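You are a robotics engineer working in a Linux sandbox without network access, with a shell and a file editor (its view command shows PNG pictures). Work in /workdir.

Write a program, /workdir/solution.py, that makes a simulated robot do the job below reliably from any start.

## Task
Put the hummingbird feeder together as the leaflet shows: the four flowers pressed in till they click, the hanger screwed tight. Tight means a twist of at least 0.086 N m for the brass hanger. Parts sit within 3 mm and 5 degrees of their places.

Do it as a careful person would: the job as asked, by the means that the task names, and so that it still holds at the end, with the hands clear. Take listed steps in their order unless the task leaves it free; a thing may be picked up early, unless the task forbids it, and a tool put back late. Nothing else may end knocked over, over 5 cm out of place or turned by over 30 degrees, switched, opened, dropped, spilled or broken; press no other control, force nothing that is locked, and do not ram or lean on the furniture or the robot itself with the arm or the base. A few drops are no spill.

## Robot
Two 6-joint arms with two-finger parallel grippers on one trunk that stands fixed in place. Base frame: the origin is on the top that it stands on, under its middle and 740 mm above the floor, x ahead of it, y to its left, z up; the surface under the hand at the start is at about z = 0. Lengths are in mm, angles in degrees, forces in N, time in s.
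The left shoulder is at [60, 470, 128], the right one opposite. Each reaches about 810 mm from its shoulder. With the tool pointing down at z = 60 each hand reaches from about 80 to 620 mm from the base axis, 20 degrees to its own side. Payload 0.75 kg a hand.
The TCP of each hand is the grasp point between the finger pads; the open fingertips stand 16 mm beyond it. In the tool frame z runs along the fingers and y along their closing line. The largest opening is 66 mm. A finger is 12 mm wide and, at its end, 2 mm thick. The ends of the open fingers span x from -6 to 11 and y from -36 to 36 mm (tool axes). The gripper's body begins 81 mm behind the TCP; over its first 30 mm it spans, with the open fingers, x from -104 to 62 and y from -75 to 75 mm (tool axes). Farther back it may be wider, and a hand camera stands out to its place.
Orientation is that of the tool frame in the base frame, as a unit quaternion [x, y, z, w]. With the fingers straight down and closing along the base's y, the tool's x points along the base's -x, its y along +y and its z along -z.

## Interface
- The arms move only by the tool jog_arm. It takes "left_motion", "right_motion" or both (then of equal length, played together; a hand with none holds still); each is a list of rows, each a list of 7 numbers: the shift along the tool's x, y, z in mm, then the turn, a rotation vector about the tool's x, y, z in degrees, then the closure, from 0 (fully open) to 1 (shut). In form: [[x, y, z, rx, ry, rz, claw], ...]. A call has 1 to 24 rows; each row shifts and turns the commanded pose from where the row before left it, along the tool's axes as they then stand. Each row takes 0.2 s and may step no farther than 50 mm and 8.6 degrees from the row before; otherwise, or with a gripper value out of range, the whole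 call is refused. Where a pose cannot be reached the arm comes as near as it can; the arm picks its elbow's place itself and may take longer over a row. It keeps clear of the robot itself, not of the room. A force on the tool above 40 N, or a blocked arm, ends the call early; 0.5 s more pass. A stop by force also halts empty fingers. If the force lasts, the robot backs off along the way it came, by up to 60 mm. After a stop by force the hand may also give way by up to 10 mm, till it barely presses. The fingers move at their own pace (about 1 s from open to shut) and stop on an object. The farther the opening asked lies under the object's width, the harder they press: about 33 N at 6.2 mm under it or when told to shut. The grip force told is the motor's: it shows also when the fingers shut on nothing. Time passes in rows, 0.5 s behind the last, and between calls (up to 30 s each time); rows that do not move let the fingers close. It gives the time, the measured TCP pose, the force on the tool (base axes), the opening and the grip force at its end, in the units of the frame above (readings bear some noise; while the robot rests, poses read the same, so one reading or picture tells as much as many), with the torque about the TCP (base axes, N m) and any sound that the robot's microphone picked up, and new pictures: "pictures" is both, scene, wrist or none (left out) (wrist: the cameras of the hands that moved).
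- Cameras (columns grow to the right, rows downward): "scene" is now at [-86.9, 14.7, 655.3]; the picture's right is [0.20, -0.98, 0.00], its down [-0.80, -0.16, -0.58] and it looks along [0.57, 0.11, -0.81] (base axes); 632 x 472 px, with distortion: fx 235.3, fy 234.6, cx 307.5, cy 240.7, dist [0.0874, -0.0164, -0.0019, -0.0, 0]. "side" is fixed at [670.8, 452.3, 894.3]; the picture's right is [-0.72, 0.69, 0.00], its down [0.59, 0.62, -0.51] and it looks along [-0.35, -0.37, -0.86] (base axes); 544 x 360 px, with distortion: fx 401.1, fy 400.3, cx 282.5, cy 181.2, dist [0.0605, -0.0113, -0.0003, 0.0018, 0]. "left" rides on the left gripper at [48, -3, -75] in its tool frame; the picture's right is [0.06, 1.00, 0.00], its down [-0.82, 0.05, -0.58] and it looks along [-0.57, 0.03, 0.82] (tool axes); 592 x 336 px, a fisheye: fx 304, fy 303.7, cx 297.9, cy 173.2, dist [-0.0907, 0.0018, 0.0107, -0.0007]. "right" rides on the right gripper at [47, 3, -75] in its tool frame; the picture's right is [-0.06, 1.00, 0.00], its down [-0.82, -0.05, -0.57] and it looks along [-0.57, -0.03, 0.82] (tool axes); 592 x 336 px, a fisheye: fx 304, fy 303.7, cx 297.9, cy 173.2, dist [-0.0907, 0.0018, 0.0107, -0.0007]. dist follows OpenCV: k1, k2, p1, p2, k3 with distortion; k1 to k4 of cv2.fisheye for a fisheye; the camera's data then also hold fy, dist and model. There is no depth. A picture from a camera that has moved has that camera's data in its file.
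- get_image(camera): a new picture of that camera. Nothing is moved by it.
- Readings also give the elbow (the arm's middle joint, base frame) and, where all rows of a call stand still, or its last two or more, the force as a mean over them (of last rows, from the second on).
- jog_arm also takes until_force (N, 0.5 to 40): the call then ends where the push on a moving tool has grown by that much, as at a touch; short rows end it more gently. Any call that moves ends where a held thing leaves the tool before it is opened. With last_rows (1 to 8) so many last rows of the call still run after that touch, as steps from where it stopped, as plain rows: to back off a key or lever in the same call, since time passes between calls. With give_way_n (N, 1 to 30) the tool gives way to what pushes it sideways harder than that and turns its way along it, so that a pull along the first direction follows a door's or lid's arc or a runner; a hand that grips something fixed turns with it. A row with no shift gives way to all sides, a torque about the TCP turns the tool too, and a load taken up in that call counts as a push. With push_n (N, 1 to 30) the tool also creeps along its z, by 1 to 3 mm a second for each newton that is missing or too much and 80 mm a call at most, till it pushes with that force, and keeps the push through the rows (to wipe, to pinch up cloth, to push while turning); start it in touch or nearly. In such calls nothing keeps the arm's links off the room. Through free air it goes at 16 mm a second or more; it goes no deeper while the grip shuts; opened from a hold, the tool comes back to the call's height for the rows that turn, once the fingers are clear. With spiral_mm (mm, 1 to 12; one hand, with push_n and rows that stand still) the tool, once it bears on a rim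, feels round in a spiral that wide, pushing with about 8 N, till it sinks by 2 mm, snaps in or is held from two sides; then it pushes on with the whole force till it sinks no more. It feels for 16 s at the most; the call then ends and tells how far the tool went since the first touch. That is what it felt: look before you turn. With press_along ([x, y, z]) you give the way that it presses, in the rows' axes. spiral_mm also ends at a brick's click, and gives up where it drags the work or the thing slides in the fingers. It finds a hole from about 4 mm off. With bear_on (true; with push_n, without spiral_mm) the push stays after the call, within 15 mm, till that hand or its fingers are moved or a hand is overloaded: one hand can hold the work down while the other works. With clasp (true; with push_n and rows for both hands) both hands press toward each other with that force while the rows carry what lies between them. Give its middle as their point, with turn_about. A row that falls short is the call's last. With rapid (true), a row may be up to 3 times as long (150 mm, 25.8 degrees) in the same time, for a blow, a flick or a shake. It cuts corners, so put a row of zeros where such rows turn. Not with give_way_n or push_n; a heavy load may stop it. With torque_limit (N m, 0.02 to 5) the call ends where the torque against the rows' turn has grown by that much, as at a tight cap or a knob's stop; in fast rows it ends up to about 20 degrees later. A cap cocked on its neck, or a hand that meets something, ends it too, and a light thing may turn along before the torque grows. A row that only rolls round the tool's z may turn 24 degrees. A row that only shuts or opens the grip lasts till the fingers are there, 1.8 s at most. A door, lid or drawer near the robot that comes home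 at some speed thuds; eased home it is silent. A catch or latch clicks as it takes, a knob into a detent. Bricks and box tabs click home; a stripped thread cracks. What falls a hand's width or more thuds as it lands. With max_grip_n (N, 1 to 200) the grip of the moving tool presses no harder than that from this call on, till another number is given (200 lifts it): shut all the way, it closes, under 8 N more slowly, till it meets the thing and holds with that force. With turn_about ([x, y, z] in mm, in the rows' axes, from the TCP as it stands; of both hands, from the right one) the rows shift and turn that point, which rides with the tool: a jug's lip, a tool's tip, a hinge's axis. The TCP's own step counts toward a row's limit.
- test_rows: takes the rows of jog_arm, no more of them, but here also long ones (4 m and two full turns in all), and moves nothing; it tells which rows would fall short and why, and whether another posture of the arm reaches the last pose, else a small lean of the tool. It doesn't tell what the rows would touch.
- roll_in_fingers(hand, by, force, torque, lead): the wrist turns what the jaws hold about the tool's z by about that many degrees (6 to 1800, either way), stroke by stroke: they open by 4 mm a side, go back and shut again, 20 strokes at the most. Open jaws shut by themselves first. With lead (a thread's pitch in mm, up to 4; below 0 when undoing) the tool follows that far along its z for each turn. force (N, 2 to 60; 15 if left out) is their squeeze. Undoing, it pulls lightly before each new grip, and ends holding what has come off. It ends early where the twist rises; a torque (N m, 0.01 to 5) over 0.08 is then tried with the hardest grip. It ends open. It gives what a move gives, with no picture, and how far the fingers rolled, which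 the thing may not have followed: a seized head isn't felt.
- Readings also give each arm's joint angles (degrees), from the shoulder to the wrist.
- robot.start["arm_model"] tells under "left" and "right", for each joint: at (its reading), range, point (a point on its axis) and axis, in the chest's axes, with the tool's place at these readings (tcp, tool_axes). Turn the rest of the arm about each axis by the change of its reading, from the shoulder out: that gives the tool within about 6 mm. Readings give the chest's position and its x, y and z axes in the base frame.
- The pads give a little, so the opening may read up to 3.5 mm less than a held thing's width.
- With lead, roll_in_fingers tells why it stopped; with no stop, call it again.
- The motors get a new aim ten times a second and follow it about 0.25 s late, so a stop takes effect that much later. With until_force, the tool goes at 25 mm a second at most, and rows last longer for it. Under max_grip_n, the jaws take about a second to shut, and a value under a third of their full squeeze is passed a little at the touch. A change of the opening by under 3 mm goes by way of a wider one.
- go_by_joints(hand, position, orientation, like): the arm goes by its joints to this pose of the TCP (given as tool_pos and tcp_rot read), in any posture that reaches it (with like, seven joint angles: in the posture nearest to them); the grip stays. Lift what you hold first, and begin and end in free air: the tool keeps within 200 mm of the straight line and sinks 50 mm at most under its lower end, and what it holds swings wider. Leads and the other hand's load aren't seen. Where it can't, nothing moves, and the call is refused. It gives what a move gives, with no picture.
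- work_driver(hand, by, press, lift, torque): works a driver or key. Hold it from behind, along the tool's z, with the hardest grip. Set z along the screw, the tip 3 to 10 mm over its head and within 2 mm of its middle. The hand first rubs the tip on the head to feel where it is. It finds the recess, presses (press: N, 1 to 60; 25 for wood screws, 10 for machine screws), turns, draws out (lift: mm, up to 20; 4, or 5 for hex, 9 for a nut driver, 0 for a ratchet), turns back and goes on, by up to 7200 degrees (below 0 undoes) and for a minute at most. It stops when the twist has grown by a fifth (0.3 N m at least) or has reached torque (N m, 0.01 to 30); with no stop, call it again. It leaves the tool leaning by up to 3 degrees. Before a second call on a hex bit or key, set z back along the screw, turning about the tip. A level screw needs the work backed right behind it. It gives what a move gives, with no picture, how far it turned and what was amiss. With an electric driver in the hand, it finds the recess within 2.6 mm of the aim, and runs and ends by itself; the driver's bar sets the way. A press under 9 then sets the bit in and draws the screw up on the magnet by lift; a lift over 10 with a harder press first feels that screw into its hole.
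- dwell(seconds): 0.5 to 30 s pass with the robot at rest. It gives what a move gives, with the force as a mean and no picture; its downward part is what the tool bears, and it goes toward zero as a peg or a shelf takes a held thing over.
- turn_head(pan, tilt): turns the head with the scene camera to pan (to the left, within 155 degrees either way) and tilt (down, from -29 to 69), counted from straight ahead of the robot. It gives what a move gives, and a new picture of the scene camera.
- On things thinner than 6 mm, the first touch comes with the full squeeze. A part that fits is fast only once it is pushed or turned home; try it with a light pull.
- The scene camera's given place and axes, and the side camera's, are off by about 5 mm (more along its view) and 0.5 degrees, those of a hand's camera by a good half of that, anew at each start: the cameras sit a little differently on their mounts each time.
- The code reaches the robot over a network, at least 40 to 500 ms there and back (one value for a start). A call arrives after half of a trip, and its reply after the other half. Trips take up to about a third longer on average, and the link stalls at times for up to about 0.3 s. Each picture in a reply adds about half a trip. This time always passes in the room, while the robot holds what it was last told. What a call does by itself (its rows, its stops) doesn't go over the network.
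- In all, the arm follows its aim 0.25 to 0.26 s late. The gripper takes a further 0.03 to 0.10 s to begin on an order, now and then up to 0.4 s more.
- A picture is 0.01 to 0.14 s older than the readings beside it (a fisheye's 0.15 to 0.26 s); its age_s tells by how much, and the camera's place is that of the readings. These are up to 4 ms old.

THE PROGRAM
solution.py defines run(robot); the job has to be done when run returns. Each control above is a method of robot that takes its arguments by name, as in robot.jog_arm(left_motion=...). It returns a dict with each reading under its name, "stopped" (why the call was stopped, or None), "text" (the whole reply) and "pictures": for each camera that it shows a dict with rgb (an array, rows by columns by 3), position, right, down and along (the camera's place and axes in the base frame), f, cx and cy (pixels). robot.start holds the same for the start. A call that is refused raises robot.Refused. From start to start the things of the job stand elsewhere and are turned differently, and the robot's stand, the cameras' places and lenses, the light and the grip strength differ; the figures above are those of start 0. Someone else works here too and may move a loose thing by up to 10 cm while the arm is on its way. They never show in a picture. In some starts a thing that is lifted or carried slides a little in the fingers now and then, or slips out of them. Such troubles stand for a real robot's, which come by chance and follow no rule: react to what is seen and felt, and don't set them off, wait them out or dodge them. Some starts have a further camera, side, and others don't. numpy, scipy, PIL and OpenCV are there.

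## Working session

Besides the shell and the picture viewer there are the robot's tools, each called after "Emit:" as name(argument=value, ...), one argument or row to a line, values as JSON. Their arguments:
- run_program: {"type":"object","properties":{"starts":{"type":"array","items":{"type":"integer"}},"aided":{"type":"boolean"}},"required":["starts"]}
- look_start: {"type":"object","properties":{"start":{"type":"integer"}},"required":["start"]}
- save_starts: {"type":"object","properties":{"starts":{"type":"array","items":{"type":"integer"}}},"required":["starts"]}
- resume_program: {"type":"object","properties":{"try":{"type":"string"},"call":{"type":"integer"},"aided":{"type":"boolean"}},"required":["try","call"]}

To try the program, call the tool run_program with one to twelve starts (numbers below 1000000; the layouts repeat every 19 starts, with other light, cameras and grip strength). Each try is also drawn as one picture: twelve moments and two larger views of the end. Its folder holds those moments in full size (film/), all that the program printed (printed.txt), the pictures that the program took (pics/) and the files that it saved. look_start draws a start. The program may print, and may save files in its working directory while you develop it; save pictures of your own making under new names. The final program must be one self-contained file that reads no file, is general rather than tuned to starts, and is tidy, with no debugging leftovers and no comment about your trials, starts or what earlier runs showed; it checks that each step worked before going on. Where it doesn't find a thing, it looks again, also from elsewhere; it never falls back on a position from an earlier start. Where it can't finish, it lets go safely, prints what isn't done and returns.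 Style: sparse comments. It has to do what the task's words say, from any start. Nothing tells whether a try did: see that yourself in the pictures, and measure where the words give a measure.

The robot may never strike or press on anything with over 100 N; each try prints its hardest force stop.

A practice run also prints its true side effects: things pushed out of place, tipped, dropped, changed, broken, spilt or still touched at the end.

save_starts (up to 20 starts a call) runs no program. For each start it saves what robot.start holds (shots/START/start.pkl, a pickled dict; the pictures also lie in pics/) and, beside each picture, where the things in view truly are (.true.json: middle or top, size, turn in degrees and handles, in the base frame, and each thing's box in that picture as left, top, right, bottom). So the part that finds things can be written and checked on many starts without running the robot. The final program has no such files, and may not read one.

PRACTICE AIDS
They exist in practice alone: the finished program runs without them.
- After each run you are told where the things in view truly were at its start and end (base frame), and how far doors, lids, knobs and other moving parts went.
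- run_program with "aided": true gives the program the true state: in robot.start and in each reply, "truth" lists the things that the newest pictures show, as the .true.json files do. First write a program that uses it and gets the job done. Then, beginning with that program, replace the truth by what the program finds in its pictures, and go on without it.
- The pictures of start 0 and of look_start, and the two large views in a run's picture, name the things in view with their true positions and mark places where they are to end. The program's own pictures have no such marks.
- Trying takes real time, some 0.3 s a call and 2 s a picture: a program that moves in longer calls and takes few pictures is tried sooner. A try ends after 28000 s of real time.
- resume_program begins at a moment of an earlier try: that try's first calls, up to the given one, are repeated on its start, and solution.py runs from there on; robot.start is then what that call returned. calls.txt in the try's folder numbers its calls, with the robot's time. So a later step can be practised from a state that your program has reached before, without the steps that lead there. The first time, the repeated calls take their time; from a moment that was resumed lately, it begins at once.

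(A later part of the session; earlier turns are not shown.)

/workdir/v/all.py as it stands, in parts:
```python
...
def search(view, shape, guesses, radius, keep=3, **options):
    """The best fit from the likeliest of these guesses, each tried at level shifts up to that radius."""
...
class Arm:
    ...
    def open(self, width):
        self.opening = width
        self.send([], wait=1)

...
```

Emit:
run_program(
  starts=[3069,3070,3071,3072,3073,3074,3075,3076,3077,3078,3079,3080],
)

```text
start 3069: the program ran to its end; ended at 1032 s after 528 calls; force stops 0; side effects: none; picture: runs/022_start3069/film.png
truly, at the start (base frame, mm): feeder basin middle [364.0, 141.0, 39.0], turned 79.0 degrees; feeder cover middle [356.0, 435.0, 14.0], turned 165.0 degrees; ant guard cup middle [107.0, 106.0, 11.0], turned -176.0 degrees; brass hanger middle [265.0, -272.0, 42.0], turned 140.0 degrees; feeder flower middle [466.0, -219.0, 12.0], turned -164.0 degrees; feeder flower middle [279.0, -37.0, 12.0], turned -86.0 degrees; feeder flower middle [491.0, -27.0, 12.0], turned 52.0 degrees; feeder flower middle [291.0, -66.0, 11.0], turned 11.0 degrees; drying board middle [370.0, -180.0, 14.0], turned -90.0 degrees; feeder leaflet middle [679.0, 297.0, 133.0], turned -88.0 degrees
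truly, at the end (base frame, mm): feeder basin middle [219.0, 0.0, 39.0], turned 35.0 degrees; feeder cover middle [219.0, -1.0, 34.0], turned 97.0 degrees; ant guard cup middle [219.0, -1.0, 59.0], turned -163.0 degrees; brass hanger middle [219.0, 0.0, 111.0], turned -144.0 degrees; feeder flower middle [266.0, 5.0, 35.0], turned -132.0 degrees; feeder flower middle [213.0, 47.0, 35.0], turned -133.0 degrees; feeder flower middle [171.0, -7.0, 35.0], turned 68.0 degrees; feeder flower middle [225.0, -49.0, 35.0], turned 54.0 degrees; drying board middle [370.0, -180.0, 14.0], turned -90.0 degrees; feeder leaflet middle [679.0, 297.0, 133.0], turned -88.0 degrees
The cover is in, seen 1.0 mm from its place.
The flower is in, seen 0.8 mm from its place.
The flower is in, seen 0.7 mm from its place.
The flower is in, seen 0.7 mm from its place.
The flower is in, seen 0.6 mm from its place.
The ant guard cup is in, seen 0.9 mm from its place.
The hanger is in, seen 0.5 mm from its place.
The feeder is put together.

start 3070: the program ran to its end; ended at 604 s after 421 calls; force stops 0; side effects: none; picture: runs/022_start3070/film.png
truly, at the start (base frame, mm): feeder basin middle [433.0, 145.0, 39.0], turned 83.0 degrees; feeder cover middle [389.0, 398.0, 14.0], turned -159.0 degrees; ant guard cup middle [156.0, 196.0, 11.0], turned 71.0 degrees; brass hanger middle [485.0, -234.0, 58.0], turned -126.0 degrees; feeder flower middle [266.0, -10.0, 12.0], turned -16.0 degrees; feeder flower middle [353.0, -30.0, 12.0], turned -146.0 degrees; feeder flower middle [265.0, -308.0, 12.0], turned 59.0 degrees; feeder flower middle [174.0, -168.0, 12.0], turned -87.0 degrees; drying board middle [431.0, -216.0, 14.0], turned -99.0 degrees; feeder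 leaflet middle [705.0, 127.0, 133.0], turned -92.0 degrees
truly, at the end (base frame, mm): feeder basin middle [235.0, -16.0, 39.0], turned 31.0 degrees; feeder cover middle [236.0, -16.0, 34.0], turned 121.0 degrees; ant guard cup middle [236.0, -16.0, 59.0], turned 38.0 degrees; brass hanger middle [235.0, -16.0, 111.0], turned -151.0 degrees; feeder flower middle [261.0, -57.0, 35.0], turned -25.0 degrees; feeder flower middle [211.0, 25.0, 35.0], turned -64.0 degrees; feeder flower middle [277.0, 9.0, 35.0], turned 78.0 degrees; feeder flower middle [195.0, -41.0, 35.0], turned -83.0 degrees; drying board middle [431.0, -216.0, 14.0], turned -99.0 degrees
The cover is in, seen 1.0 mm from its place.
The flower is in, seen 0.6 mm from its place.
The flower is in, seen 1.1 mm from its place.
The flower is in, seen 0.6 mm from its place.
Setback: the flower is not where it was
The flower is in, seen 0.5 mm from its place.
The ant guard cup is in, seen 0.9 mm from its place.
The hanger is in, seen 0.5 mm from its place.
The feeder is put together.

start 3071: the program ran to its end; ended at 704 s after 422 calls; force stops 0; side effects: none; picture: runs/022_start3071/film.png
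truly, at the start (base frame, mm): feeder basin middle [188.0, 85.0, 39.0], turned -94.0 degrees; feeder cover middle [296.0, 356.0, 14.0], turned 4.0 degrees; ant guard cup middle [158.0, 284.0, 11.0], turned -44.0 degrees; brass hanger middle [189.0, -114.0, 58.0], turned -100.0 degrees; feeder flower middle [305.0, -188.0, 12.0], turned 166.0 degrees; feeder flower middle [423.0, -194.0, 12.0], turned -106.0 degrees; feeder flower middle [356.0, 9.0, 12.0], turned 140.0 degrees; feeder flower middle [137.0, -300.0, 12.0], turned -11.0 degrees; feeder leaflet middle [532.0, 138.0, 133.0], turned -88.0 degrees; drying board middle [188.0, -184.0, 14.0], turned -92.0 degrees
truly, at the end (base frame, mm): feeder basin middle [237.0, 20.0, 39.0], turned -117.0 degrees; feeder cover middle [238.0, 20.0, 34.0], turned -26.0 degrees; ant guard cup middle [237.0, 20.0, 59.0], turned -61.0 degrees; brass hanger middle [237.0, 20.0, 111.0], turned -150.0 degrees; feeder flower middle [217.0, -23.0, 35.0], turned 164.0 degrees; feeder flower middle [281.0, -1.0, 35.0], turned -137.0 degrees; feeder flower middle [259.0, 63.0, 35.0], turned 123.0 degrees; feeder flower middle [195.0, 41.0, 35.0], turned -83.0 degrees; drying board middle [188.0, -184.0, 14.0], turned -92.0 degrees; feeder leaflet middle [532.0, 138.0, 133.0], turned -88.0 degrees
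The cover is in, seen 0.9 mm from its place.
The flower is in, seen 0.6 mm from its place.
The flower is in, seen 0.6 mm from its place.
Setback: the flower is not where it was
The flower is in, seen 1.7 mm from its place.
The flower is in, seen 0.7 mm from its place.
The ant guard cup is in, seen 1.5 mm from its place.
The hanger is in, seen 0.6 mm from its place.
The feeder is put together.

start 3072: the program ran to its end; ended at 707 s after 434 calls; force stops 0; side effects: none; picture: runs/022_start3072/film.png
truly, at the start (base frame, mm): feeder basin middle [313.0, 139.0, 39.0], turned 23.0 degrees; feeder cover middle [491.0, 415.0, 14.0], turned -10.0 degrees; ant guard cup middle [211.0, 311.0, 11.0], turned 120.0 degrees; brass hanger middle [408.0, -320.0, 42.0], turned 164.0 degrees; feeder flower middle [251.0, -240.0, 12.0], turned -22.0 degrees; feeder flower middle [516.0, -50.0, 12.0], turned -75.0 degrees; feeder flower middle [301.0, -316.0, 11.0], turned 151.0 degrees; feeder flower middle [537.0, 72.0, 12.0], turned -102.0 degrees; drying board middle [370.0, -180.0, 14.0], turned -90.0 degrees; feeder leaflet middle [712.0, 185.0, 133.0], turned -90.0 degrees
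truly, at the end (base frame, mm): feeder basin middle [217.0, 14.0, 39.0], turned -33.0 degrees; feeder cover middle [217.0, 14.0, 34.0], turned -91.0 degrees; ant guard cup middle [217.0, 14.0, 59.0], turned 118.0 degrees; brass hanger middle [217.0, 14.0, 111.0], turned -150.0 degrees; feeder flower middle [216.0, -34.0, 35.0], turned 5.0 degrees; feeder flower middle [219.0, 62.0, 35.0], turned -37.0 degrees; feeder flower middle [265.0, 12.0, 35.0], turned 0.0 degrees; feeder flower middle [169.0, 15.0, 35.0], turned 68.0 degrees; drying board middle [370.0, -180.0, 14.0], turned -90.0 degrees
The cover is in, seen 0.6 mm from its place.
The flower is in, seen 0.7 mm from its place.
The flower is in, seen 0.7 mm from its place.
The flower is in, seen 0.8 mm from its place.
The flower is in, seen 1.1 mm from its place.
The ant guard cup is in, seen 0.3 mm from its place.
The hanger is in, seen 0.7 mm from its place.
The feeder is put together.

start 3073: the program ran to its end; ended at 614 s after 421 calls; force stops 0; side effects: none; picture: runs/022_start3073/film.png
truly, at the start (base frame, mm): feeder basin middle [391.0, 140.0, 39.0], turned -47.0 degrees; feeder cover middle [333.0, 458.0, 14.0], turned 11.0 degrees; ant guard cup middle [106.0, 206.0, 11.0], turned 146.0 degrees; brass hanger middle [277.0, -41.0, 42.0], turned 111.0 degrees; feeder flower middle [522.0, -113.0, 12.0], turned 160.0 degrees; feeder flower middle [480.0, -291.0, 12.0], turned -19.0 degrees; feeder flower middle [552.0, -35.0, 12.0], turned -150.0 degrees; feeder flower middle [536.0, -268.0, 12.0], turned 14.0 degrees; drying board middle [370.0, -180.0, 14.0], turned -90.0 degrees
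truly, at the end (base frame, mm): feeder basin middle [214.0, 90.0, 39.0], turned -85.0 degrees; feeder cover middle [215.0, 91.0, 34.0], turned -174.0 degrees; ant guard cup middle [215.0, 91.0, 59.0], turned 177.0 degrees; brass hanger middle [214.0, 90.0, 111.0], turned 66.0 degrees; feeder flower middle [167.0, 86.0, 35.0], turned 155.0 degrees; feeder flower middle [262.0, 96.0, 35.0], turned -20.0 degrees; feeder flower middle [220.0, 43.0, 35.0], turned -150.0 degrees; feeder flower middle [210.0, 138.0, 35.0], turned 61.0 degrees; drying board middle [370.0, -180.0, 14.0], turned -90.0 degrees
Setback: the left arm stopped: stopped in row 7 (left hand): the held thing left the tool; the commanded pose is now the measured one
Setback: the cover is not where it was
The cover is in, seen 0.2 mm from its place.
The flower is in, seen 0.6 mm from its place.
The flower is in, seen 0.5 mm from its place.
The flower is in, seen 0.5 mm from its place.
The flower is in, seen 0.5 mm from its place.
The ant guard cup is in, seen 0.8 mm from its place.
The hanger is in, seen 0.6 mm from its place.
The feeder is put together.

start 3074: the program ran to its end; ended at 834 s after 468 calls; force stops 0; side effects: none; picture: runs/022_start3074/film.png
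truly, at the start (base frame, mm): feeder basin middle [422.0, 172.0, 39.0], turned 172.0 degrees; feeder cover middle [256.0, 422.0, 14.0], turned 160.0 degrees; ant guard cup middle [160.0, 174.0, 11.0], turned -150.0 degrees; brass hanger middle [235.0, -156.0, 42.0], turned -8.0 degrees; feeder flower middle [555.0, -47.0, 11.0], turned 31.0 degrees; feeder flower middle [305.0, -54.0, 12.0], turned 5.0 degrees; feeder flower middle [442.0, -315.0, 12.0], turned 79.0 degrees; feeder flower middle [211.0, -212.0, 12.0], turned 140.0 degrees; drying board middle [466.0, -121.0, 14.0], turned -85.0 degrees; feeder leaflet middle [672.0, 231.0, 133.0], turned -91.0 degrees
truly, at the end (base frame, mm): feeder basin middle [233.0, -9.0, 39.0], turned 120.0 degrees; feeder cover middle [234.0, -10.0, 34.0], turned 90.0 degrees; ant guard cup middle [234.0, -9.0, 59.0], turned -120.0 degrees; brass hanger middle [233.0, -9.0, 111.0], turned 32.0 degrees; feeder flower middle [186.0, -10.0, 35.0], turned -106.0 degrees; feeder flower middle [234.0, -58.0, 35.0], turned -69.0 degrees; feeder flower middle [282.0, -9.0, 35.0], turned 77.0 degrees; feeder flower middle [234.0, 38.0, 35.0], turned 135.0 degrees; drying board middle [465.0, -121.0, 14.0], turned -85.0 degrees
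The cover is in, seen 1.1 mm from its place.
The flower is in, seen 0.6 mm from its place.
The flower is in, seen 0.8 mm from its place.
The flower is in, seen 0.5 mm from its place.
The flower is in, seen 1.2 mm from its place.
The ant guard cup is in, seen 1.0 mm from its place.
The hanger is in, seen 0.5 mm from its place.
The feeder is put together.

start 3075: the program ran to its end; ended at 689 s after 467 calls; force stops 0; side effects: none; picture: runs/022_start3075/film.png
truly, at the start (base frame, mm): feeder basin middle [270.0, 27.0, 39.0], turned -166.0 degrees; feeder cover middle [366.0, 266.0, 14.0], turned 25.0 degrees; ant guard cup middle [195.0, 350.0, 11.0], turned -38.0 degrees; brass hanger middle [204.0, -259.0, 7.0], turned 124.0 degrees; feeder flower middle [521.0, -314.0, 12.0], turned -24.0 degrees; feeder flower middle [114.0, -92.0, 12.0], turned -85.0 degrees; feeder flower middle [504.0, -111.0, 12.0], turned -17.0 degrees; feeder flower middle [383.0, -393.0, 12.0], turned -28.0 degrees; drying board middle [320.0, -230.0, 14.0], turned -90.0 degrees; feeder leaflet middle [666.0, 159.0, 133.0], turned -91.0 degrees
truly, at the end (base frame, mm): feeder basin middle [244.0, -48.0, 39.0], turned 158.0 degrees; feeder cover middle [244.0, -49.0, 34.0], turned -54.0 degrees; ant guard cup middle [244.0, -49.0, 59.0], turned -92.0 degrees; brass hanger middle [244.0, -48.0, 111.0], turned 24.0 degrees; feeder flower middle [216.0, -10.0, 35.0], turned 58.0 degrees; feeder flower middle [205.0, -77.0, 35.0], turned -90.0 degrees; feeder flower middle [283.0, -21.0, 35.0], turned -63.0 degrees; feeder flower middle [272.0, -88.0, 35.0], turned 41.0 degrees; drying board middle [320.0, -244.0, 14.0], turned -86.0 degrees
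The cover is in, seen 1.2 mm from its place.
The flower is in, seen 0.5 mm from its place.
The flower is in, seen 0.3 mm from its place.
The flower is in, seen 0.9 mm from its place.
The flower is in, seen 0.5 mm from its place.
The ant guard cup is in, seen 0.7 mm from its place.
The hanger is in, seen 0.5 mm from its place.
The feeder is put together.

start 3076: the program ran to its end; ended at 788 s after 457 calls; force stops 0; side effects: none; picture: runs/022_start3076/film.png
truly, at the start (base frame, mm): feeder basin middle [362.0, 161.0, 39.0], turned -167.0 degrees; feeder cover middle [296.0, 410.0, 14.0], turned -29.0 degrees; ant guard cup middle [108.0, 98.0, 11.0], turned -137.0 degrees; brass hanger middle [222.0, -244.0, 42.0], turned -62.0 degrees; feeder flower middle [429.0, -167.0, 12.0], turned 6.0 degrees; feeder flower middle [487.0, -356.0, 12.0], turned 152.0 degrees; feeder flower middle [297.0, -4.0, 12.0], turned 53.0 degrees; feeder flower middle [129.0, -28.0, 12.0], turned -161.0 degrees; drying board middle [320.0, -230.0, 14.0], turned -90.0 degrees; feeder leaflet middle [643.0, 196.0, 133.0], turned -86.0 degrees
truly, at the end (base frame, mm): feeder basin middle [249.0, -27.0, 39.0], turned 149.0 degrees; feeder cover middle [249.0, -28.0, 34.0], turned -89.0 degrees; ant guard cup middle [249.0, -27.0, 59.0], turned 146.0 degrees; brass hanger middle [249.0, -27.0, 111.0], turned -177.0 degrees; feeder flower middle [201.0, -29.0, 35.0], turned 33.0 degrees; feeder flower middle [297.0, -27.0, 35.0], turned 165.0 degrees; feeder flower middle [250.0, -76.0, 35.0], turned 33.0 degrees; feeder flower middle [248.0, 20.0, 35.0], turned 102.0 degrees; drying board middle [320.0, -230.0, 14.0], turned -90.0 degrees
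The cover is in, seen 0.9 mm from its place.
The flower is in, seen 0.4 mm from its place.
The flower is in, seen 1.3 mm from its place.
The flower is in, seen 0.6 mm from its place.
The flower is in, seen 0.8 mm from its place.
The ant guard cup is in, seen 0.8 mm from its place.
The hanger is in, seen 0.5 mm from its place.
The feeder is put together.

start 3077: the program ran to its end; ended at 656 s after 404 calls; force stops 0; side effects: none; picture: runs/022_start3077/film.png
truly, at the start (base frame, mm): feeder basin middle [269.0, -67.0, 39.0], turned 87.0 degrees; feeder cover middle [311.0, 308.0, 14.0], turned 20.0 degrees; ant guard cup middle [34.0, 245.0, 11.0], turned 120.0 degrees; brass hanger middle [86.0, -261.0, 42.0], turned -109.0 degrees; feeder flower middle [290.0, -525.0, 12.0], turned 124.0 degrees; feeder flower middle [364.0, -371.0, 12.0], turned -20.0 degrees; feeder flower middle [127.0, -329.0, 12.0], turned 104.0 degrees; feeder flower middle [420.0, -307.0, 12.0], turned -126.0 degrees; drying board middle [220.0, -330.0, 14.0], turned -90.0 degrees; canning jar middle [570.0, 800.0, 59.0], turned -101.0 degrees
truly, at the end (base frame, mm): feeder basin middle [191.0, -116.0, 39.0], turned 82.0 degrees; feeder cover middle [192.0, -116.0, 34.0], turned -68.0 degrees; ant guard cup middle [192.0, -115.0, 59.0], turned 116.0 degrees; brass hanger middle [191.0, -116.0, 111.0], turned -153.0 degrees; feeder flower middle [174.0, -71.0, 35.0], turned 113.0 degrees; feeder flower middle [210.0, -161.0, 35.0], turned 59.0 degrees; feeder flower middle [147.0, -134.0, 35.0], turned 111.0 degrees; feeder flower middle [236.0, -98.0, 35.0], turned 35.0 degrees; drying board middle [220.0, -330.0, 14.0], turned -90.0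 degrees
Setback: the cover is not where it was
The cover is in, seen 1.1 mm from its place.
The flower is in, seen 0.9 mm from its place.
The flower is in, seen 2.1 mm from its place.
The flower is in, seen 1.0 mm from its place.
The flower is in, seen 0.8 mm from its place.
Setback: no clear way for the left arm
The ant guard cup is in, seen 1.0 mm from its place.
The hanger is in, seen 0.3 mm from its place.
The feeder is put together.

start 3078: the program ran to its end; ended at 723 s after 480 calls; force stops 0; side effects: none; picture: runs/022_start3078/film.png
truly, at the start (base frame, mm): feeder basin middle [440.0, 10.0, 39.0], turned 91.0 degrees; feeder cover middle [533.0, 336.0, 14.0], turned -132.0 degrees; ant guard cup middle [230.0, 251.0, 11.0], turned 48.0 degrees; brass hanger middle [263.0, -154.0, 42.0], turned -116.0 degrees; feeder flower middle [495.0, -237.0, 12.0], turned -26.0 degrees; feeder flower middle [479.0, -129.0, 12.0], turned 141.0 degrees; feeder flower middle [270.0, 10.0, 12.0], turned -39.0 degrees; feeder flower middle [238.0, -267.0, 12.0], turned 150.0 degrees; drying board middle [370.0, -280.0, 14.0], turned -90.0 degrees; feeder leaflet middle [651.0, -5.0, 133.0], turned -90.0 degrees
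truly, at the end (base frame, mm): feeder basin middle [235.0, -14.0, 39.0], turned -16.0 degrees; feeder cover middle [236.0, -15.0, 34.0], turned 73.0 degrees; ant guard cup middle [236.0, -15.0, 59.0], turned 36.0 degrees; brass hanger middle [235.0, -14.0, 111.0], turned 150.0 degrees; feeder flower middle [190.0, -1.0, 35.0], turned 171.0 degrees; feeder flower middle [282.0, -28.0, 35.0], turned -19.0 degrees; feeder flower middle [250.0, 31.0, 35.0], turned -144.0 degrees; feeder flower middle [222.0, -61.0, 35.0], turned -166.0 degrees; drying board middle [370.0, -280.0, 14.0], turned -90.0 degrees
The cover is in, seen 0.5 mm from its place.
The flower is in, seen 0.6 mm from its place.
Setback: the left arm stopped: stopped in row 5 (left hand): the held thing left the tool; the commanded pose is now the measured one
The flower is in, seen 1.3 mm from its place.
The flower is in, seen 0.8 mm from its place.
The flower is in, seen 0.8 mm from its place.
Setback: the ant guard cup is not where it was
The ant guard cup is in, seen 0.7 mm from its place.
Setback: the hanger is not to be seen
Setback: the hanger is not to be seen
The hanger is in, seen 0.9 mm from its place.
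The feeder is put together.

start 3079: the program ran to its end; ended at 641 s after 393 calls; force stops 0; side effects: none; picture: runs/022_start3079/film.png
truly, at the start (base frame, mm): feeder basin middle [351.0, 80.0, 39.0], turned -38.0 degrees; feeder cover middle [306.0, 442.0, 14.0], turned -125.0 degrees; ant guard cup middle [132.0, 141.0, 11.0], turned 136.0 degrees; brass hanger middle [245.0, -99.0, 42.0], turned -54.0 degrees; feeder flower middle [479.0, -273.0, 12.0], turned 165.0 degrees; feeder flower middle [534.0, -28.0, 12.0], turned -167.0 degrees; feeder flower middle [241.0, -183.0, 12.0], turned -17.0 degrees; feeder flower middle [499.0, -217.0, 12.0], turned 159.0 degrees; drying board middle [370.0, -180.0, 14.0], turned -90.0 degrees; feeder leaflet middle [641.0, 309.0, 133.0], turned -86.0 degrees
truly, at the end (base frame, mm): feeder basin middle [209.0, 15.0, 39.0], turned -71.0 degrees; feeder cover middle [209.0, 15.0, 34.0], turned 168.0 degrees; ant guard cup middle [209.0, 14.0, 59.0], turned 150.0 degrees; brass hanger middle [209.0, 15.0, 111.0], turned -144.0 degrees; feeder flower middle [219.0, 62.0, 35.0], turned -146.0 degrees; feeder flower middle [200.0, -32.0, 35.0], turned 168.0 degrees; feeder flower middle [256.0, 6.0, 35.0], turned -50.0 degrees; feeder flower middle [162.0, 25.0, 35.0], turned 123.0 degrees; drying board middle [370.0, -180.0, 14.0], turned -90.0 degrees; feeder leaflet middle [641.0, 309.0, 133.0], turned -86.0 degrees
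The cover is in, seen 0.8 mm from its place.
The flower is in, seen 0.5 mm from its place.
The flower is in, seen 0.5 mm from its place.
Setback: the right arm stopped: stopped in row 1 (right hand): the held thing left the tool; the commanded pose is now the measured one
The flower is in, seen 0.4 mm from its place.
The flower is in, seen 0.5 mm from its place.
The ant guard cup is in, seen 1.5 mm from its place.
The hanger is in, seen 0.6 mm from its place.
The feeder is put together.

start 3080: the program ran to its end; ended at 700 s after 492 calls; force stops 0; side effects: none; picture: runs/022_start3080/film.png
truly, at the start (base frame, mm): feeder basin middle [402.0, 85.0, 39.0], turned -21.0 degrees; feeder cover middle [413.0, 483.0, 14.0], turned 17.0 degrees; ant guard cup middle [376.0, 285.0, 11.0], turned -107.0 degrees; brass hanger middle [400.0, -278.0, 58.0], turned 50.0 degrees; feeder flower middle [248.0, -258.0, 12.0], turned -168.0 degrees; feeder flower middle [496.0, -118.0, 12.0], turned 142.0 degrees; feeder flower middle [253.0, -342.0, 12.0], turned 149.0 degrees; feeder flower middle [211.0, -93.0, 12.0], turned 151.0 degrees; drying board middle [370.0, -180.0, 14.0], turned -90.0 degrees; feeder leaflet middle [675.0, 286.0, 133.0], turned -93.0 degrees
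truly, at the end (base frame, mm): feeder basin middle [219.0, -12.0, 39.0], turned -57.0 degrees; feeder cover middle [219.0, -12.0, 34.0], turned -88.0 degrees; ant guard cup middle [219.0, -12.0, 59.0], turned -119.0 degrees; brass hanger middle [219.0, -12.0, 111.0], turned 31.0 degrees; feeder flower middle [267.0, -11.0, 35.0], turned -71.0 degrees; feeder flower middle [217.0, 36.0, 35.0], turned -148.0 degrees; feeder flower middle [171.0, -14.0, 35.0], turned 163.0 degrees; feeder flower middle [220.0, -60.0, 35.0], turned 135.0 degrees; drying board middle [370.0, -180.0, 14.0], turned -90.0 degrees; feeder leaflet middle [675.0, 286.0, 133.0], turned -93.0 degrees
The cover is in, seen 0.7 mm from its place.
The flower is in, seen 0.7 mm from its place.
The flower is in, seen 1.1 mm from its place.
The flower is in, seen 0.5 mm from its place.
The flower is in, seen 0.6 mm from its place.
The ant guard cup is in, seen 0.7 mm from its place.
The hanger is in, seen 0.4 mm from its place.
The feeder is put together.
```

```bash
cd /workdir; cmp solution.py old/solution_022.py && echo same; ls runs/022_start3075; ls runs/022_start3075/pics | wc -l; ls runs/022_start3075/pics | grep scene | grep png; head -c 900 runs/022_start3075/calls.txt; cat t40.py
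```

```text
same
calls.txt
film
film.png
pics
printed.txt
solution.py
316
000_scene.png
008_scene.png
029_scene.png
070_scene.png
113_scene.png
149_scene.png
191_scene.png
224_scene.png
257_scene.png
293_scene.png
314_scene.png
336_scene.png
1 3.2 s jog_arm
2 4.0 s go_by_joints
3 7.3 s jog_arm
4 8.1 s go_by_joints
5 8.3 s get_image
6 8.5 s get_image
7 9.8 s turn_head
8 13.3 s jog_arm
9 13.4 s get_image
10 15.1 s jog_arm
11 18.6 s jog_arm
12 18.8 s get_image
13 19.0 s get_image
14 21.3 s jog_arm
15 23.2 s jog_arm
16 23.3 s get_image
17 23.5 s get_image
18 26.5 s jog_arm
19 29.2 s jog_arm
20 29.3 s get_image
21 29.5 s get_image
22 33.2 s jog_arm
23 37.1 s jog_arm
24 38.2 s turn_head
25 40.7 s jog_arm
26 40.8 s get_image
27 43.2 s jog_arm
28 43.3 s get_image
29 46.9 s jog_arm
30 47.0 s get_image
31 51.6 s jog_arm
32 51.7 s get_image
33 54.5 s jog_arm
34 54.6 s get_image
35 58.5 s jog_arm
36 58.6 s get_image
37 62.1 s jog_arm
38 62.2 s get_image
39 65.4 s jog_arm
40 68.9 s jog_arm
41 69.1 s get_image
42 71.0 s jog_arm
43 71.2 s get_image
44 73.0 s jog_arm
45 73.1 s get_image
46 74.5 s jog_arm
47 76.1 s jog_arm
48 76.2 s get_imagimport sys,glob,cv2,numpy as np
d=sys.argv[1]; ims=[]
for f in sys.argv[2:]:
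    p=glob.glob(d+'/pics/'+f+'*.png')[0]; im=cv2.imread(p); im=cv2.resize(im,(592,int(im.shape[0]*592/im.shape[1])))
    c=np.zeros((442,592,3),np.uint8); c[:im.shape[0]]=im[:442]; cv2.putText(c,p.split('/')[-1],(5,20),0,.6,(0,0,255),2); ims.append(c)
while len(ims)%3: ims.append(ims[0]*0)
cv2.imwrite('v/s.png',np.vstack([np.hstack(ims[i:i+3]) for i in range(0,len(ims),3)]))
```

View /workdir/runs/022_start3075/film.png

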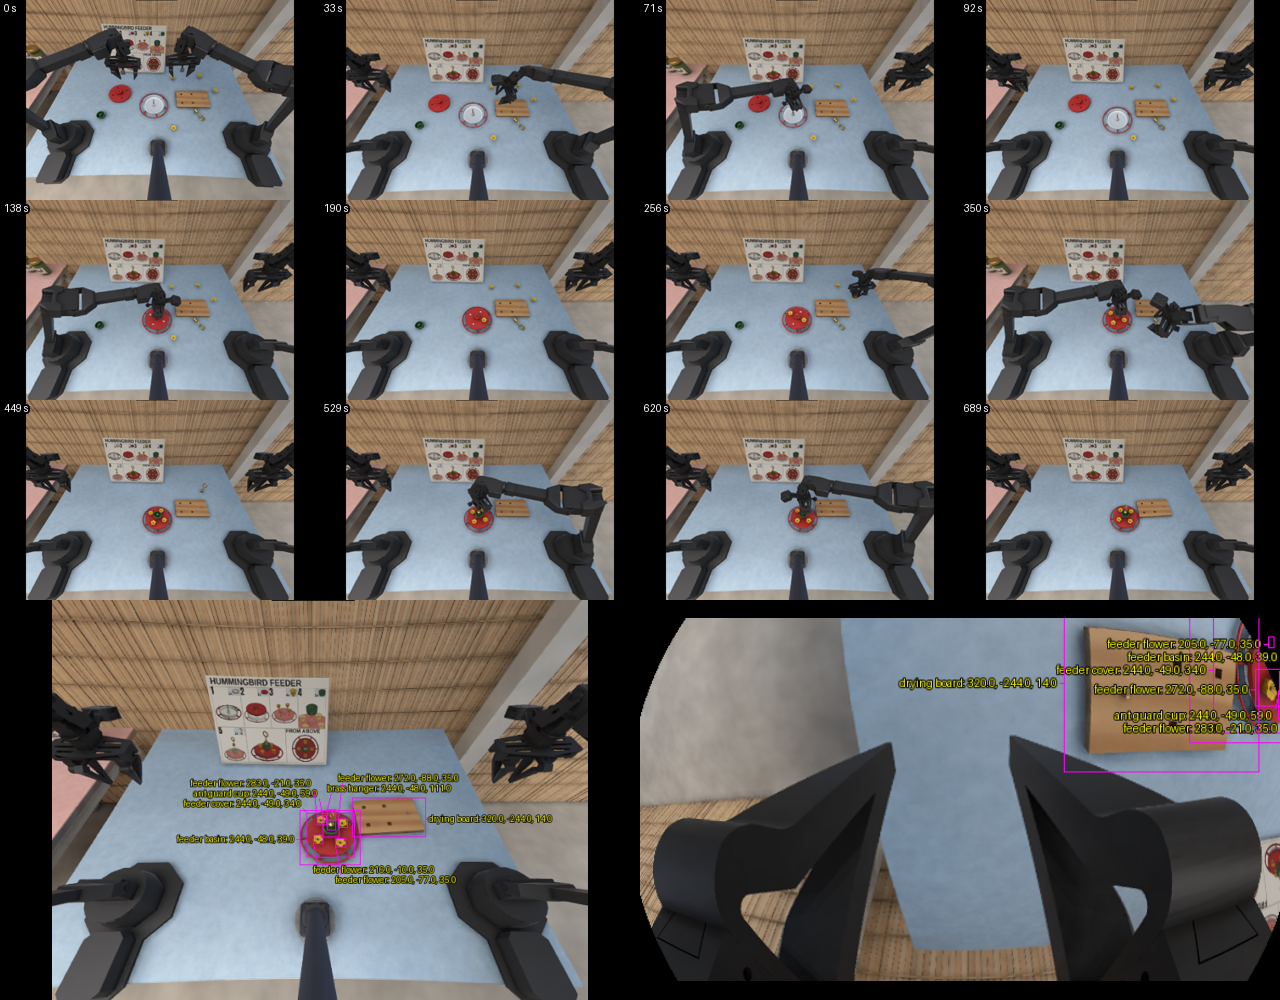

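```bash
cd /workdir && cat > t52.py <<'E'
# dev: drift of the feeder while screwing
import re,sys,glob,numpy as np
np.set_printoptions(precision=0,suppress=True,linewidth=220)
for d in sorted(sum([glob.glob('runs/%s_start*'%b) for b in sys.argv[1:]],[])):
    try: lines=open(d+'/notes.txt').readlines()
    except Exception: continue
    P=[];E=[];side=None;on=False;T=[]
    for l in lines:
        if ' screw ' in l: on=True; side=l.split('screw ')[1].split()[0]
        if not on: continue
        m=re.search(r'follow_feeder -> hanger<(\S+) (\S+) .*true \[([^]]*)\].*err \[([^]]*)\]',l)
        if m: P.append([float(m[1]),float(m[2])]); T.append(np.array(m[3].split(),float)[:2]); E.append(np.array(m[4].split(),float)[:2])
    if len(P)>2:
        T=np.array(T); print(d[5:],side,'n',len(P),'from',T[0],'drift',T[-1]-T[0],'%.0f'%np.hypot(*(T[-1]-T[0])),'err',np.median(E,axis=0).round(1),'steps',np.hypot(*np.diff(T,axis=0).T))
E
python t52.py 017 019 020 021; python t40.py runs/022_start3075 336_scene; ls runs/022_start3075/pics | grep png | tail -22 | tr '\n' ' '
```

```text
017_start191 right n 9 from [203.  14.] drift [  7. -24.] 25 err [ 7. -3.] steps [4. 3. 5. 3. 3. 3. 3. 2.]
017_start192 right n 9 from [220.  17.] drift [-1. -3.] 3 err [ 4. -0.] steps [0. 1. 1. 0. 0. 0. 0. 1.]
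017_start193 right n 9 from [231. -35.] drift [  2. -26.] 26 err [-1. -1.] steps [2. 4. 4. 4. 3. 4. 2. 3.]
017_start194 right n 9 from [221.  -2.] drift [  9. -27.] 28 err [ 2. -1.] steps [4. 4. 2. 5. 4. 4. 3. 2.]
017_start196 right n 9 from [222.  11.] drift [ 5. -5.] 7 err [3. 2.] steps [2. 0. 2. 2. 1. 1. 1. 1.]
017_start198 right n 9 from [230.   9.] drift [-13. -25.] 28 err [-2. -2.] steps [4. 4. 4. 3. 4. 3. 5. 1.]
017_start200 right n 9 from [222.   8.] drift [ -3. -17.] 17 err [ 1. -1.] steps [0. 1. 1. 3. 3. 3. 4. 3.]
017_start201 right n 9 from [226.  -1.] drift [-3. -8.] 9 err [-3. -2.] steps [0. 1. 2. 0. 2. 1. 1. 1.]
017_start203 right n 9 from [218.  11.] drift [-4.  1.] 4 err [6. 2.] steps [0. 1. 1. 0. 0. 0. 0. 3.]
017_start204 left n 9 from [213.  68.] drift [1. 7.] 7 err [-0. -3.] steps [2. 1. 1. 2. 1. 0. 1. 1.]
017_start206 right n 9 from [235.  -4.] drift [ 14. -31.] 34 err [-2. -2.] steps [1. 5. 4. 6. 3. 5. 6. 4.]
017_start207 right n 9 from [259.   3.] drift [-4. -7.] 8 err [1. 0.] steps [1. 1. 1. 1. 2. 1. 1. 3.]
019_start3014 right n 9 from [210.  32.] drift [  6. -19.] 20 err [ 2. -4.] steps [2. 4. 3. 2. 3. 2. 2. 3.]
019_start3015 right n 9 from [218.  10.] drift [-14.  -8.] 16 err [4. 2.] steps [1. 2. 2. 2. 2. 2. 2. 2.]
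019_start3016 left n 9 from [200.  60.] drift [-3. -3.] 4 err [-2. -3.] steps [1. 1. 1. 0. 0. 0. 1. 0.]
019_start3017 right n 9 from [224.   3.] drift [  1. -13.] 13 err [-5.  0.] steps [1. 2. 2. 1. 2. 2. 2. 2.]
019_start3018 right n 9 from [230.   7.] drift [ 15. -24.] 28 err [-3. -2.] steps [2. 4. 4. 4. 3. 4. 4. 4.]
019_start3019 right n 9 from [255.  -2.] drift [-15.  -4.] 16 err [0. 0.] steps [1. 2. 4. 1. 2. 1. 2. 4.]
019_start3020 right n 9 from [207. -33.] drift [  1. -12.] 12 err [3. 0.] steps [1. 3. 1. 1. 3. 3. 1. 2.]
019_start3021 right n 9 from [229.  -2.] drift [-1. -5.] 5 err [-8. -2.] steps [1. 1. 1. 0. 1. 1. 0. 2.]
019_start3022 right n 9 from [208.   8.] drift [  5. -25.] 25 err [ 8. -2.] steps [2. 4. 3. 4. 4. 2. 5. 1.]
019_start3023 right n 9 from [219.   9.] drift [  3. -12.] 12 err [ 4. -2.] steps [1. 1. 2. 2. 1. 2. 3. 1.]
019_start3024 right n 9 from [220. -26.] drift [ 2. -6.] 6 err [-0.  0.] steps [1. 1. 1. 2. 1. 1. 0. 1.]
019_start3025 right n 9 from [224.  -2.] drift [  9. -23.] 25 err [ 1. -1.] steps [5. 4. 4. 3. 3. 4. 2. 2.]
020_start3026 right n 9 from [215.  10.] drift [  2. -20.] 20 err [4. 0.] steps [2. 4. 2. 3. 3. 2. 3. 1.]
020_start3027 right n 9 from [224.   8.] drift [-4. -7.] 8 err [1. 2.] steps [2. 1. 1. 1. 1. 1. 0. 1.]
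020_start3028 right n 9 from [223.   8.] drift [ 12. -11.] 16 err [ 2. -1.] steps [3. 3. 2. 2. 1. 1. 2. 3.]
020_start3029 right n 9 from [231.   5.] drift [  1. -19.] 19 err [-0. -1.] steps [2. 3. 3. 1. 3. 3. 4. 1.]
020_start3030 right n 9 from [344. -21.] drift [ 8. -8.] 11 err [-2.  3.] steps [1. 1. 2. 1. 2. 2. 1. 1.]
020_start3031 right n 9 from [221.  15.] drift [-11.  -7.] 13 err [ 0. -2.] steps [1. 0. 2. 2. 2. 1. 4. 1.]
020_start3032 right n 9 from [230.  -3.] drift [7. 0.] 7 err [-2. -0.] steps [1. 1. 1. 2. 0. 2. 1. 1.]
020_start3033 right n 9 from [217.  35.] drift [13. -4.] 14 err [ 2. -3.] steps [1. 1. 2. 2. 2. 1. 1. 3.]
020_start3034 right n 9 from [215.   9.] drift [-9. -5.] 10 err [5. 2.] steps [0. 2. 2. 4. 1. 1. 2. 6.]
020_start3035 left n 9 from [210.  71.] drift [-2. 16.] 16 err [-2. -2.] steps [3. 2. 1. 1. 2. 3. 2. 2.]
020_start3037 right n 9 from [225.   5.] drift [ 14. -19.] 24 err [-2. -2.] steps [3. 2. 4. 2. 3. 4. 4. 3.]
021_start3050 right n 9 from [226. -11.] drift [ -2. -18.] 18 err [-0. -3.] steps [1. 2. 2. 2. 4. 3. 3. 1.]
021_start3053 right n 9 from [214.  12.] drift [-15. -12.] 19 err [3. 2.] steps [1. 3. 2. 1. 3. 2. 3. 4.]
021_start3055 right n 9 from [226.   1.] drift [  1. -15.] 15 err [-5. -1.] steps [2. 1. 2. 2. 2. 3. 2. 1.]
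360_left.png 364_right.png 365_left.png 370_right.png 371_left.png 373_right.png 374_left.png 378_right.png 379_left.png 381_right.png 382_left.png 394_right.png 407_right.png 422_right.png 435_right.png 449_right.png 463_right.png 476_right.png 491_right.png 503_right.png 506_right.png 507_left.png 
```

```bash
cd /workdir && ls runs/022_start3078/pics | grep png | tail -48 | tr '\n' ' '; echo; ls runs/022_start3077/pics | grep png | tail -50 | tr '\n' ' '
```

```text
318_right.png 321_left.png 322_right.png 325_left.png 326_right.png 328_left.png 329_right.png 335_left.png 336_right.png 340_scene.png 342_right.png 344_right.png 346_right.png 349_right.png 352_right.png 353_left.png 355_right.png 356_left.png 361_scene.png 362_right.png 365_right.png 366_left.png 370_scene.png 371_right.png 373_right.png 380_scene.png 382_right.png 384_right.png 386_right.png 388_right.png 392_right.png 395_right.png 396_left.png 398_right.png 399_left.png 405_right.png 406_left.png 415_right.png 428_right.png 442_right.png 454_right.png 465_right.png 478_right.png 492_right.png 505_right.png 518_right.png 521_right.png 522_left.png 
234_right.png 238_right.png 239_left.png 241_right.png 242_left.png 245_right.png 246_left.png 251_right.png 252_left.png 258_right.png 259_left.png 262_scene.png 264_left.png 266_left.png 268_left.png 272_left.png 276_scene.png 277_left.png 280_left.png 281_right.png 283_left.png 284_right.png 288_left.png 289_right.png 291_left.png 293_right.png 299_left.png 300_right.png 303_scene.png 305_right.png 307_right.png 309_right.png 312_right.png 315_right.png 316_left.png 319_right.png 320_left.png 325_right.png 326_left.png 338_right.png 350_right.png 363_right.png 376_right.png 390_right.png 402_right.png 416_right.png 429_right.png 439_right.png 442_right.png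 443_left.png 
```

```bash
cd /workdir && python t40.py runs/022_start3078 349_right 352_right 353_left 355_right 356_left 361_scene 362_right 365_right 366_left 370_scene 371_right 373_right
```

```text
(no output)
```

View /workdir/v/s.png

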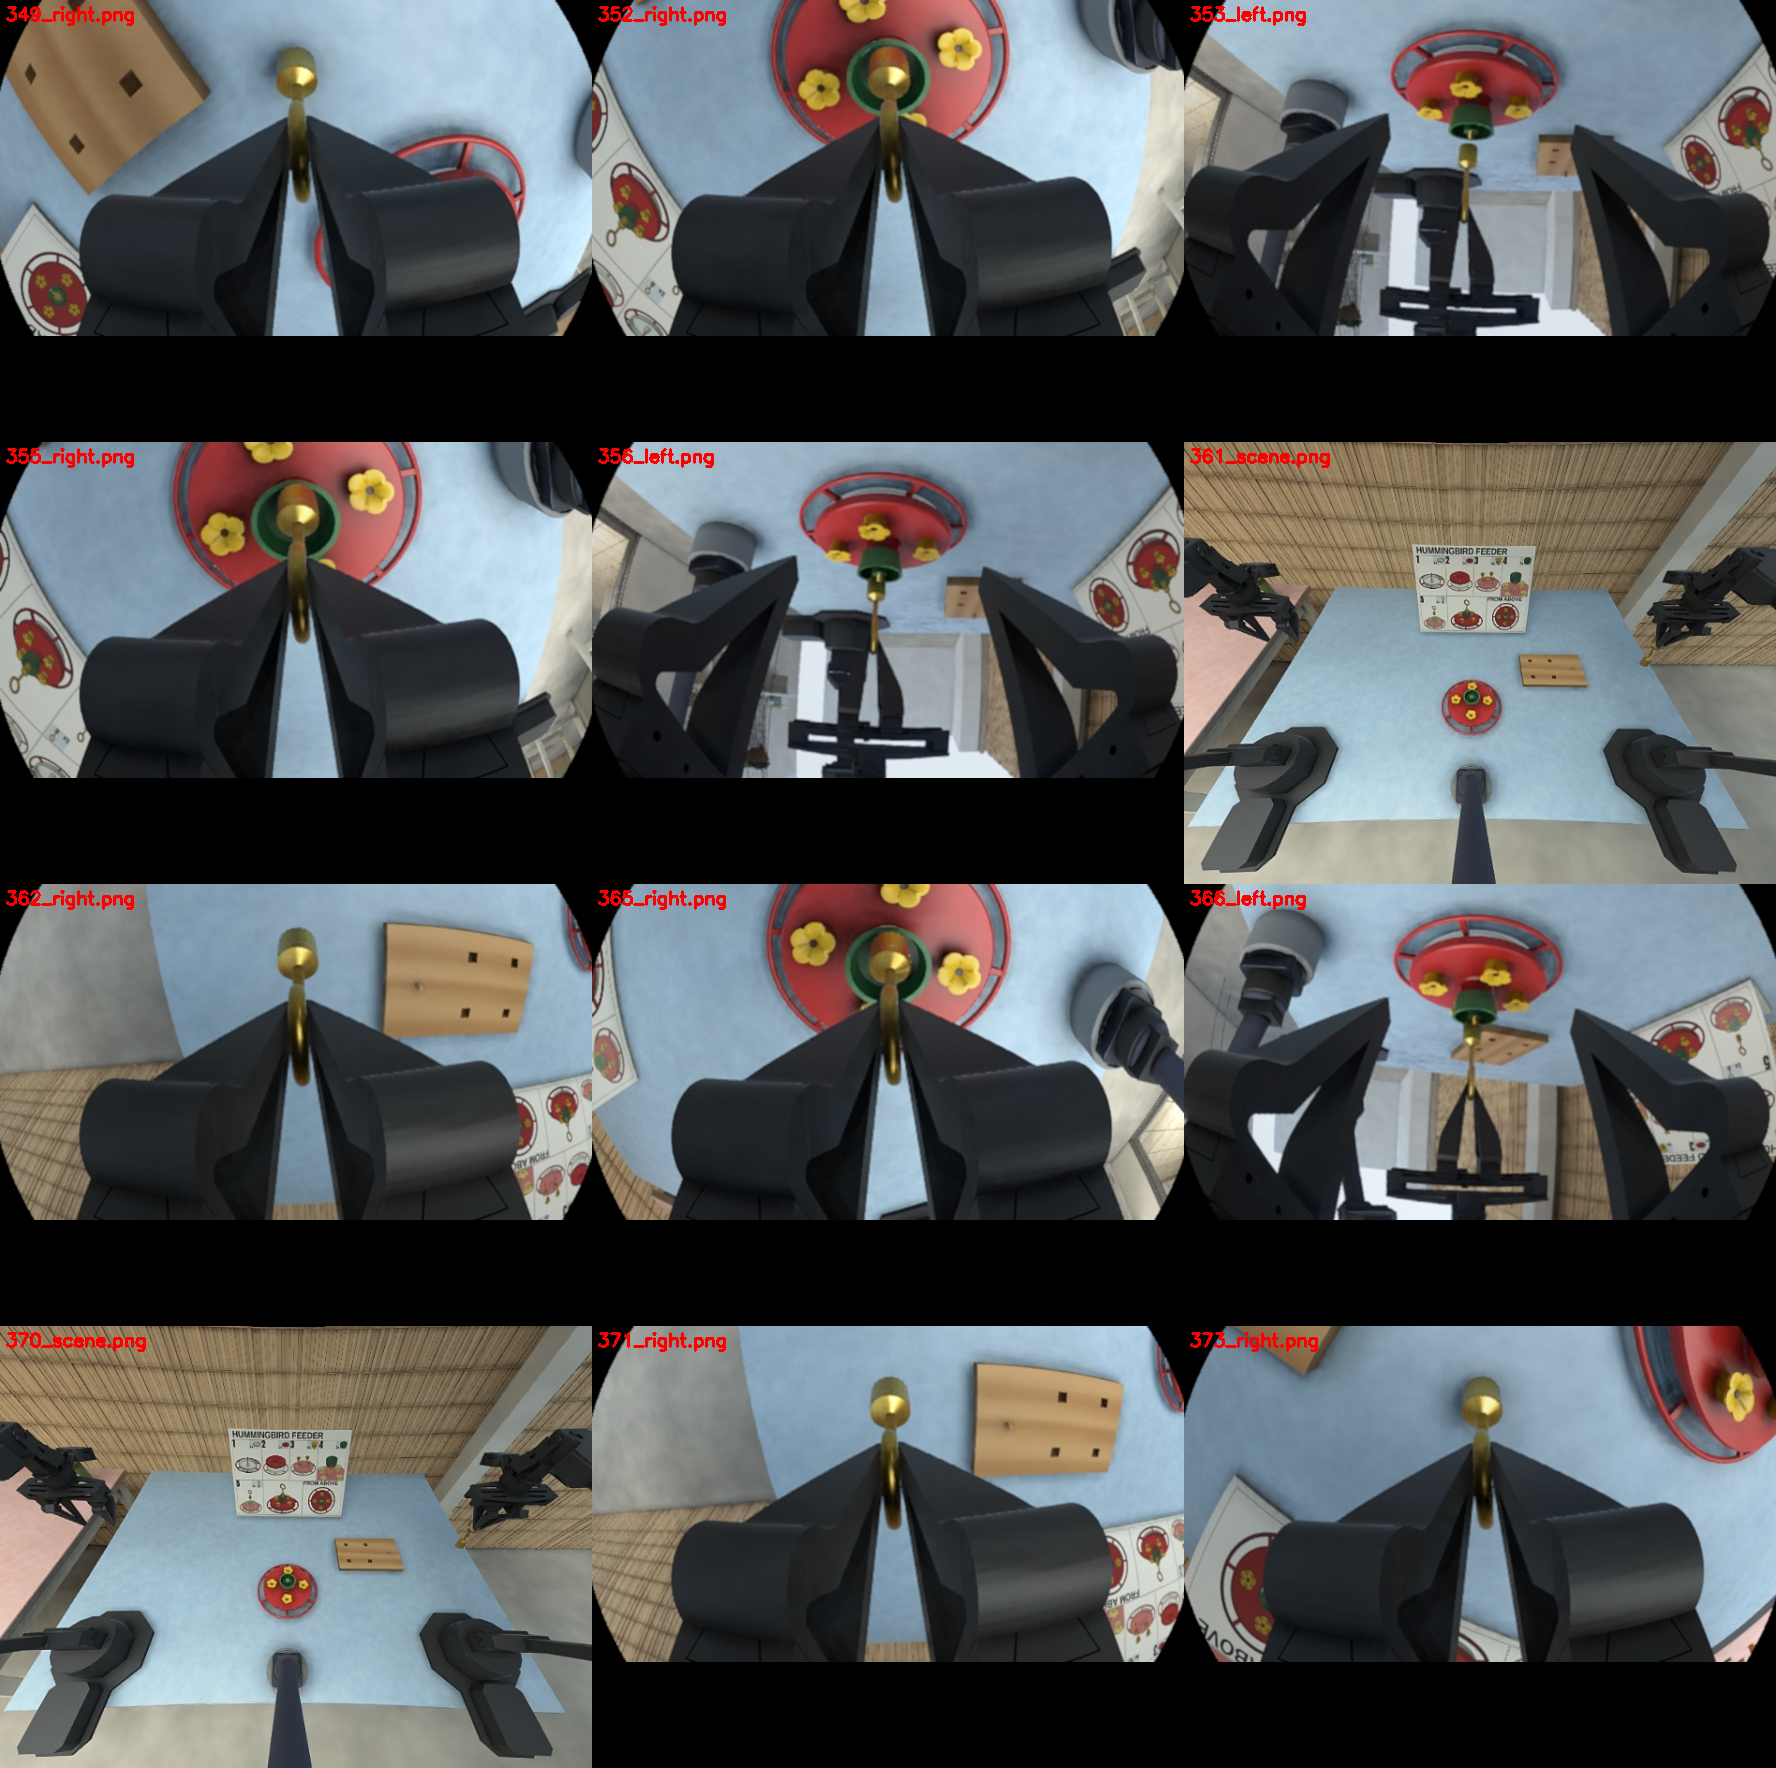

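```bash
cd /workdir && cat runs/022_start3078/pics/355_right.json; cat t48.py; ls runs/022_start3078/pics | head -24 | tr '\n' ' '
```

```text
{"position": [205.5, -42.3, 225.7], "right": [-0.9397, 0.3413, 0.021], "down": [0.285, 0.7478, 0.5997], "along": [0.1891, 0.5695, -0.7999], "f": 304.0, "cx": 297.9, "cy": 173.2, "fy": 303.7, "dist": [-0.0907, 0.0018, 0.0107, -0.0007], "model": "fisheye", "age_s": 0.2}# dev: replays the measures of the held hanger; relative error against the truth
from dev import *
import re,types
def replay(d,verbose=False):
    L=pickle.load(open(d+'/log.pkl','rb')); lines=open(d+'/notes.txt').read().split('\n'); out=[]
    job=Job.__new__(Job); job.arms=[]
    for side in ('left','right'):
        a=Arm.__new__(Arm); a.side=side; a.chain=Chain(L['start']['arm_model'][side],np.array(L['start']['chest position'])); a.held=a.grip=None; a.opening=0; job.arms.append(a)
    job.room=room=Room(job.arms); job.finder=types.SimpleNamespace(forget=lambda t:None)
    ih=None; inside=False
    for l in lines:
        if 'reach_for' in l: ih=None
        if ' enter ' in l: inside=True; room.feeder=[]
        if ' screw ' in l or 'SETBACK' in l or 'let_go' in l: inside=False
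        m=re.search(r'check_hold -> p(\d+) hanger',l)
        if m and not inside:
            n=int(m[1]); v,hand=logged_view(L,n); ih=hand.inv()*Pose(**[f for f in L['pics'][n]['fits'] if f[0]=='hanger'][0][1])
        m=re.search(r'p(\d+)\] +measure -> hanger.*cover<(\S+) (\S+) \S+ y(\S+) ',l)
        if m and inside and ih is not None:
            n=int(m[1]); e=L['pics'][n-1]; arm=job.arms[e['h']=='right']
            for k in (n-1,n):
                x=L['pics'][k]; a=job.arms[x['h']=='right']; a.read(x['r']); a.bias=x['bias'][a.side]; a.look=lambda k=k: logged_view(L,k)[0]
            if not room.feeder:
                x,y,yaw=map(float,m.groups()[1:]); b=Thing(BASIN,upright([x,y,0],yaw)); c=Thing(COVER,upright([x,y,19.6],yaw)); c.shape=COVER_ON_BASIN; room.feeder=[b,c]; v=arm.look()
                for p in c.pose(PORTS):
                    f=max((fit(v,FLOWER.shape,upright([p[0],p[1],23],s),slack=4,tilt=1.5,spin=10) for s in range(0,72,12)),key=Fit.merit)
                    room.feeder.append(Thing(FLOWER,upright([p[0],p[1],23],f.pose.yaw)))
                room.feeder.append(Thing(CUP,upright([x,y,48.3],0)))
                arm.in_hand=ih; h=arm.held=Thing(HANGER,arm.pose*ih); arm.grip=RING; room.loose=[h]
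            try: job.measure(arm,h)
            except Setback as s: print(d,s); continue
            th,tc=truth_of(L['pics'][n],'hanger'),truth_of(L['pics'][n],'cover')
            if th and tc:
                err=h.pose(h.shape.middle)-room.base.pose.p-(np.array(th['centre'])-tc['centre']); err=arm.pose.R.T@(err*LEVEL)
                out.append([*err[:2],*arm.in_hand.p[[0,2]]])
    return np.array(out)
if __name__=='__main__':
    al=[]
    for d in sorted(sum([glob.glob('runs/%s*'%a) for a in sys.argv[1:]],[])):
        o=replay(d)
        if len(o): al.append(o[:8]); print(d[5:],len(o),'x',' '.join('%4.1f'%v for v in o[:9,0]),'| y mean %.1f'%o[:,1].mean(),'| in hand x %.1f..%.1f'%(o[0,2],o[-1,2]))
    al=np.vstack(al); print('mean',al[:,:2].mean(0),'rms',np.sqrt((al[:,:2]**2).mean(0)),'p95',np.percentile(abs(al[:,:2]),95,axis=0))
000_left.json 000_left.png 000_right.json 000_right.png 000_scene.json 000_scene.png 000_side.json 000_side.png 006_left.json 006_left.png 007_right.json 007_right.png 008_scene.json 008_scene.png 010_left.json 010_left.png 014_left.json 014_left.png 015_right.json 015_right.png 019_left.json 019_left.png 020_right.json 020_right.png 
```

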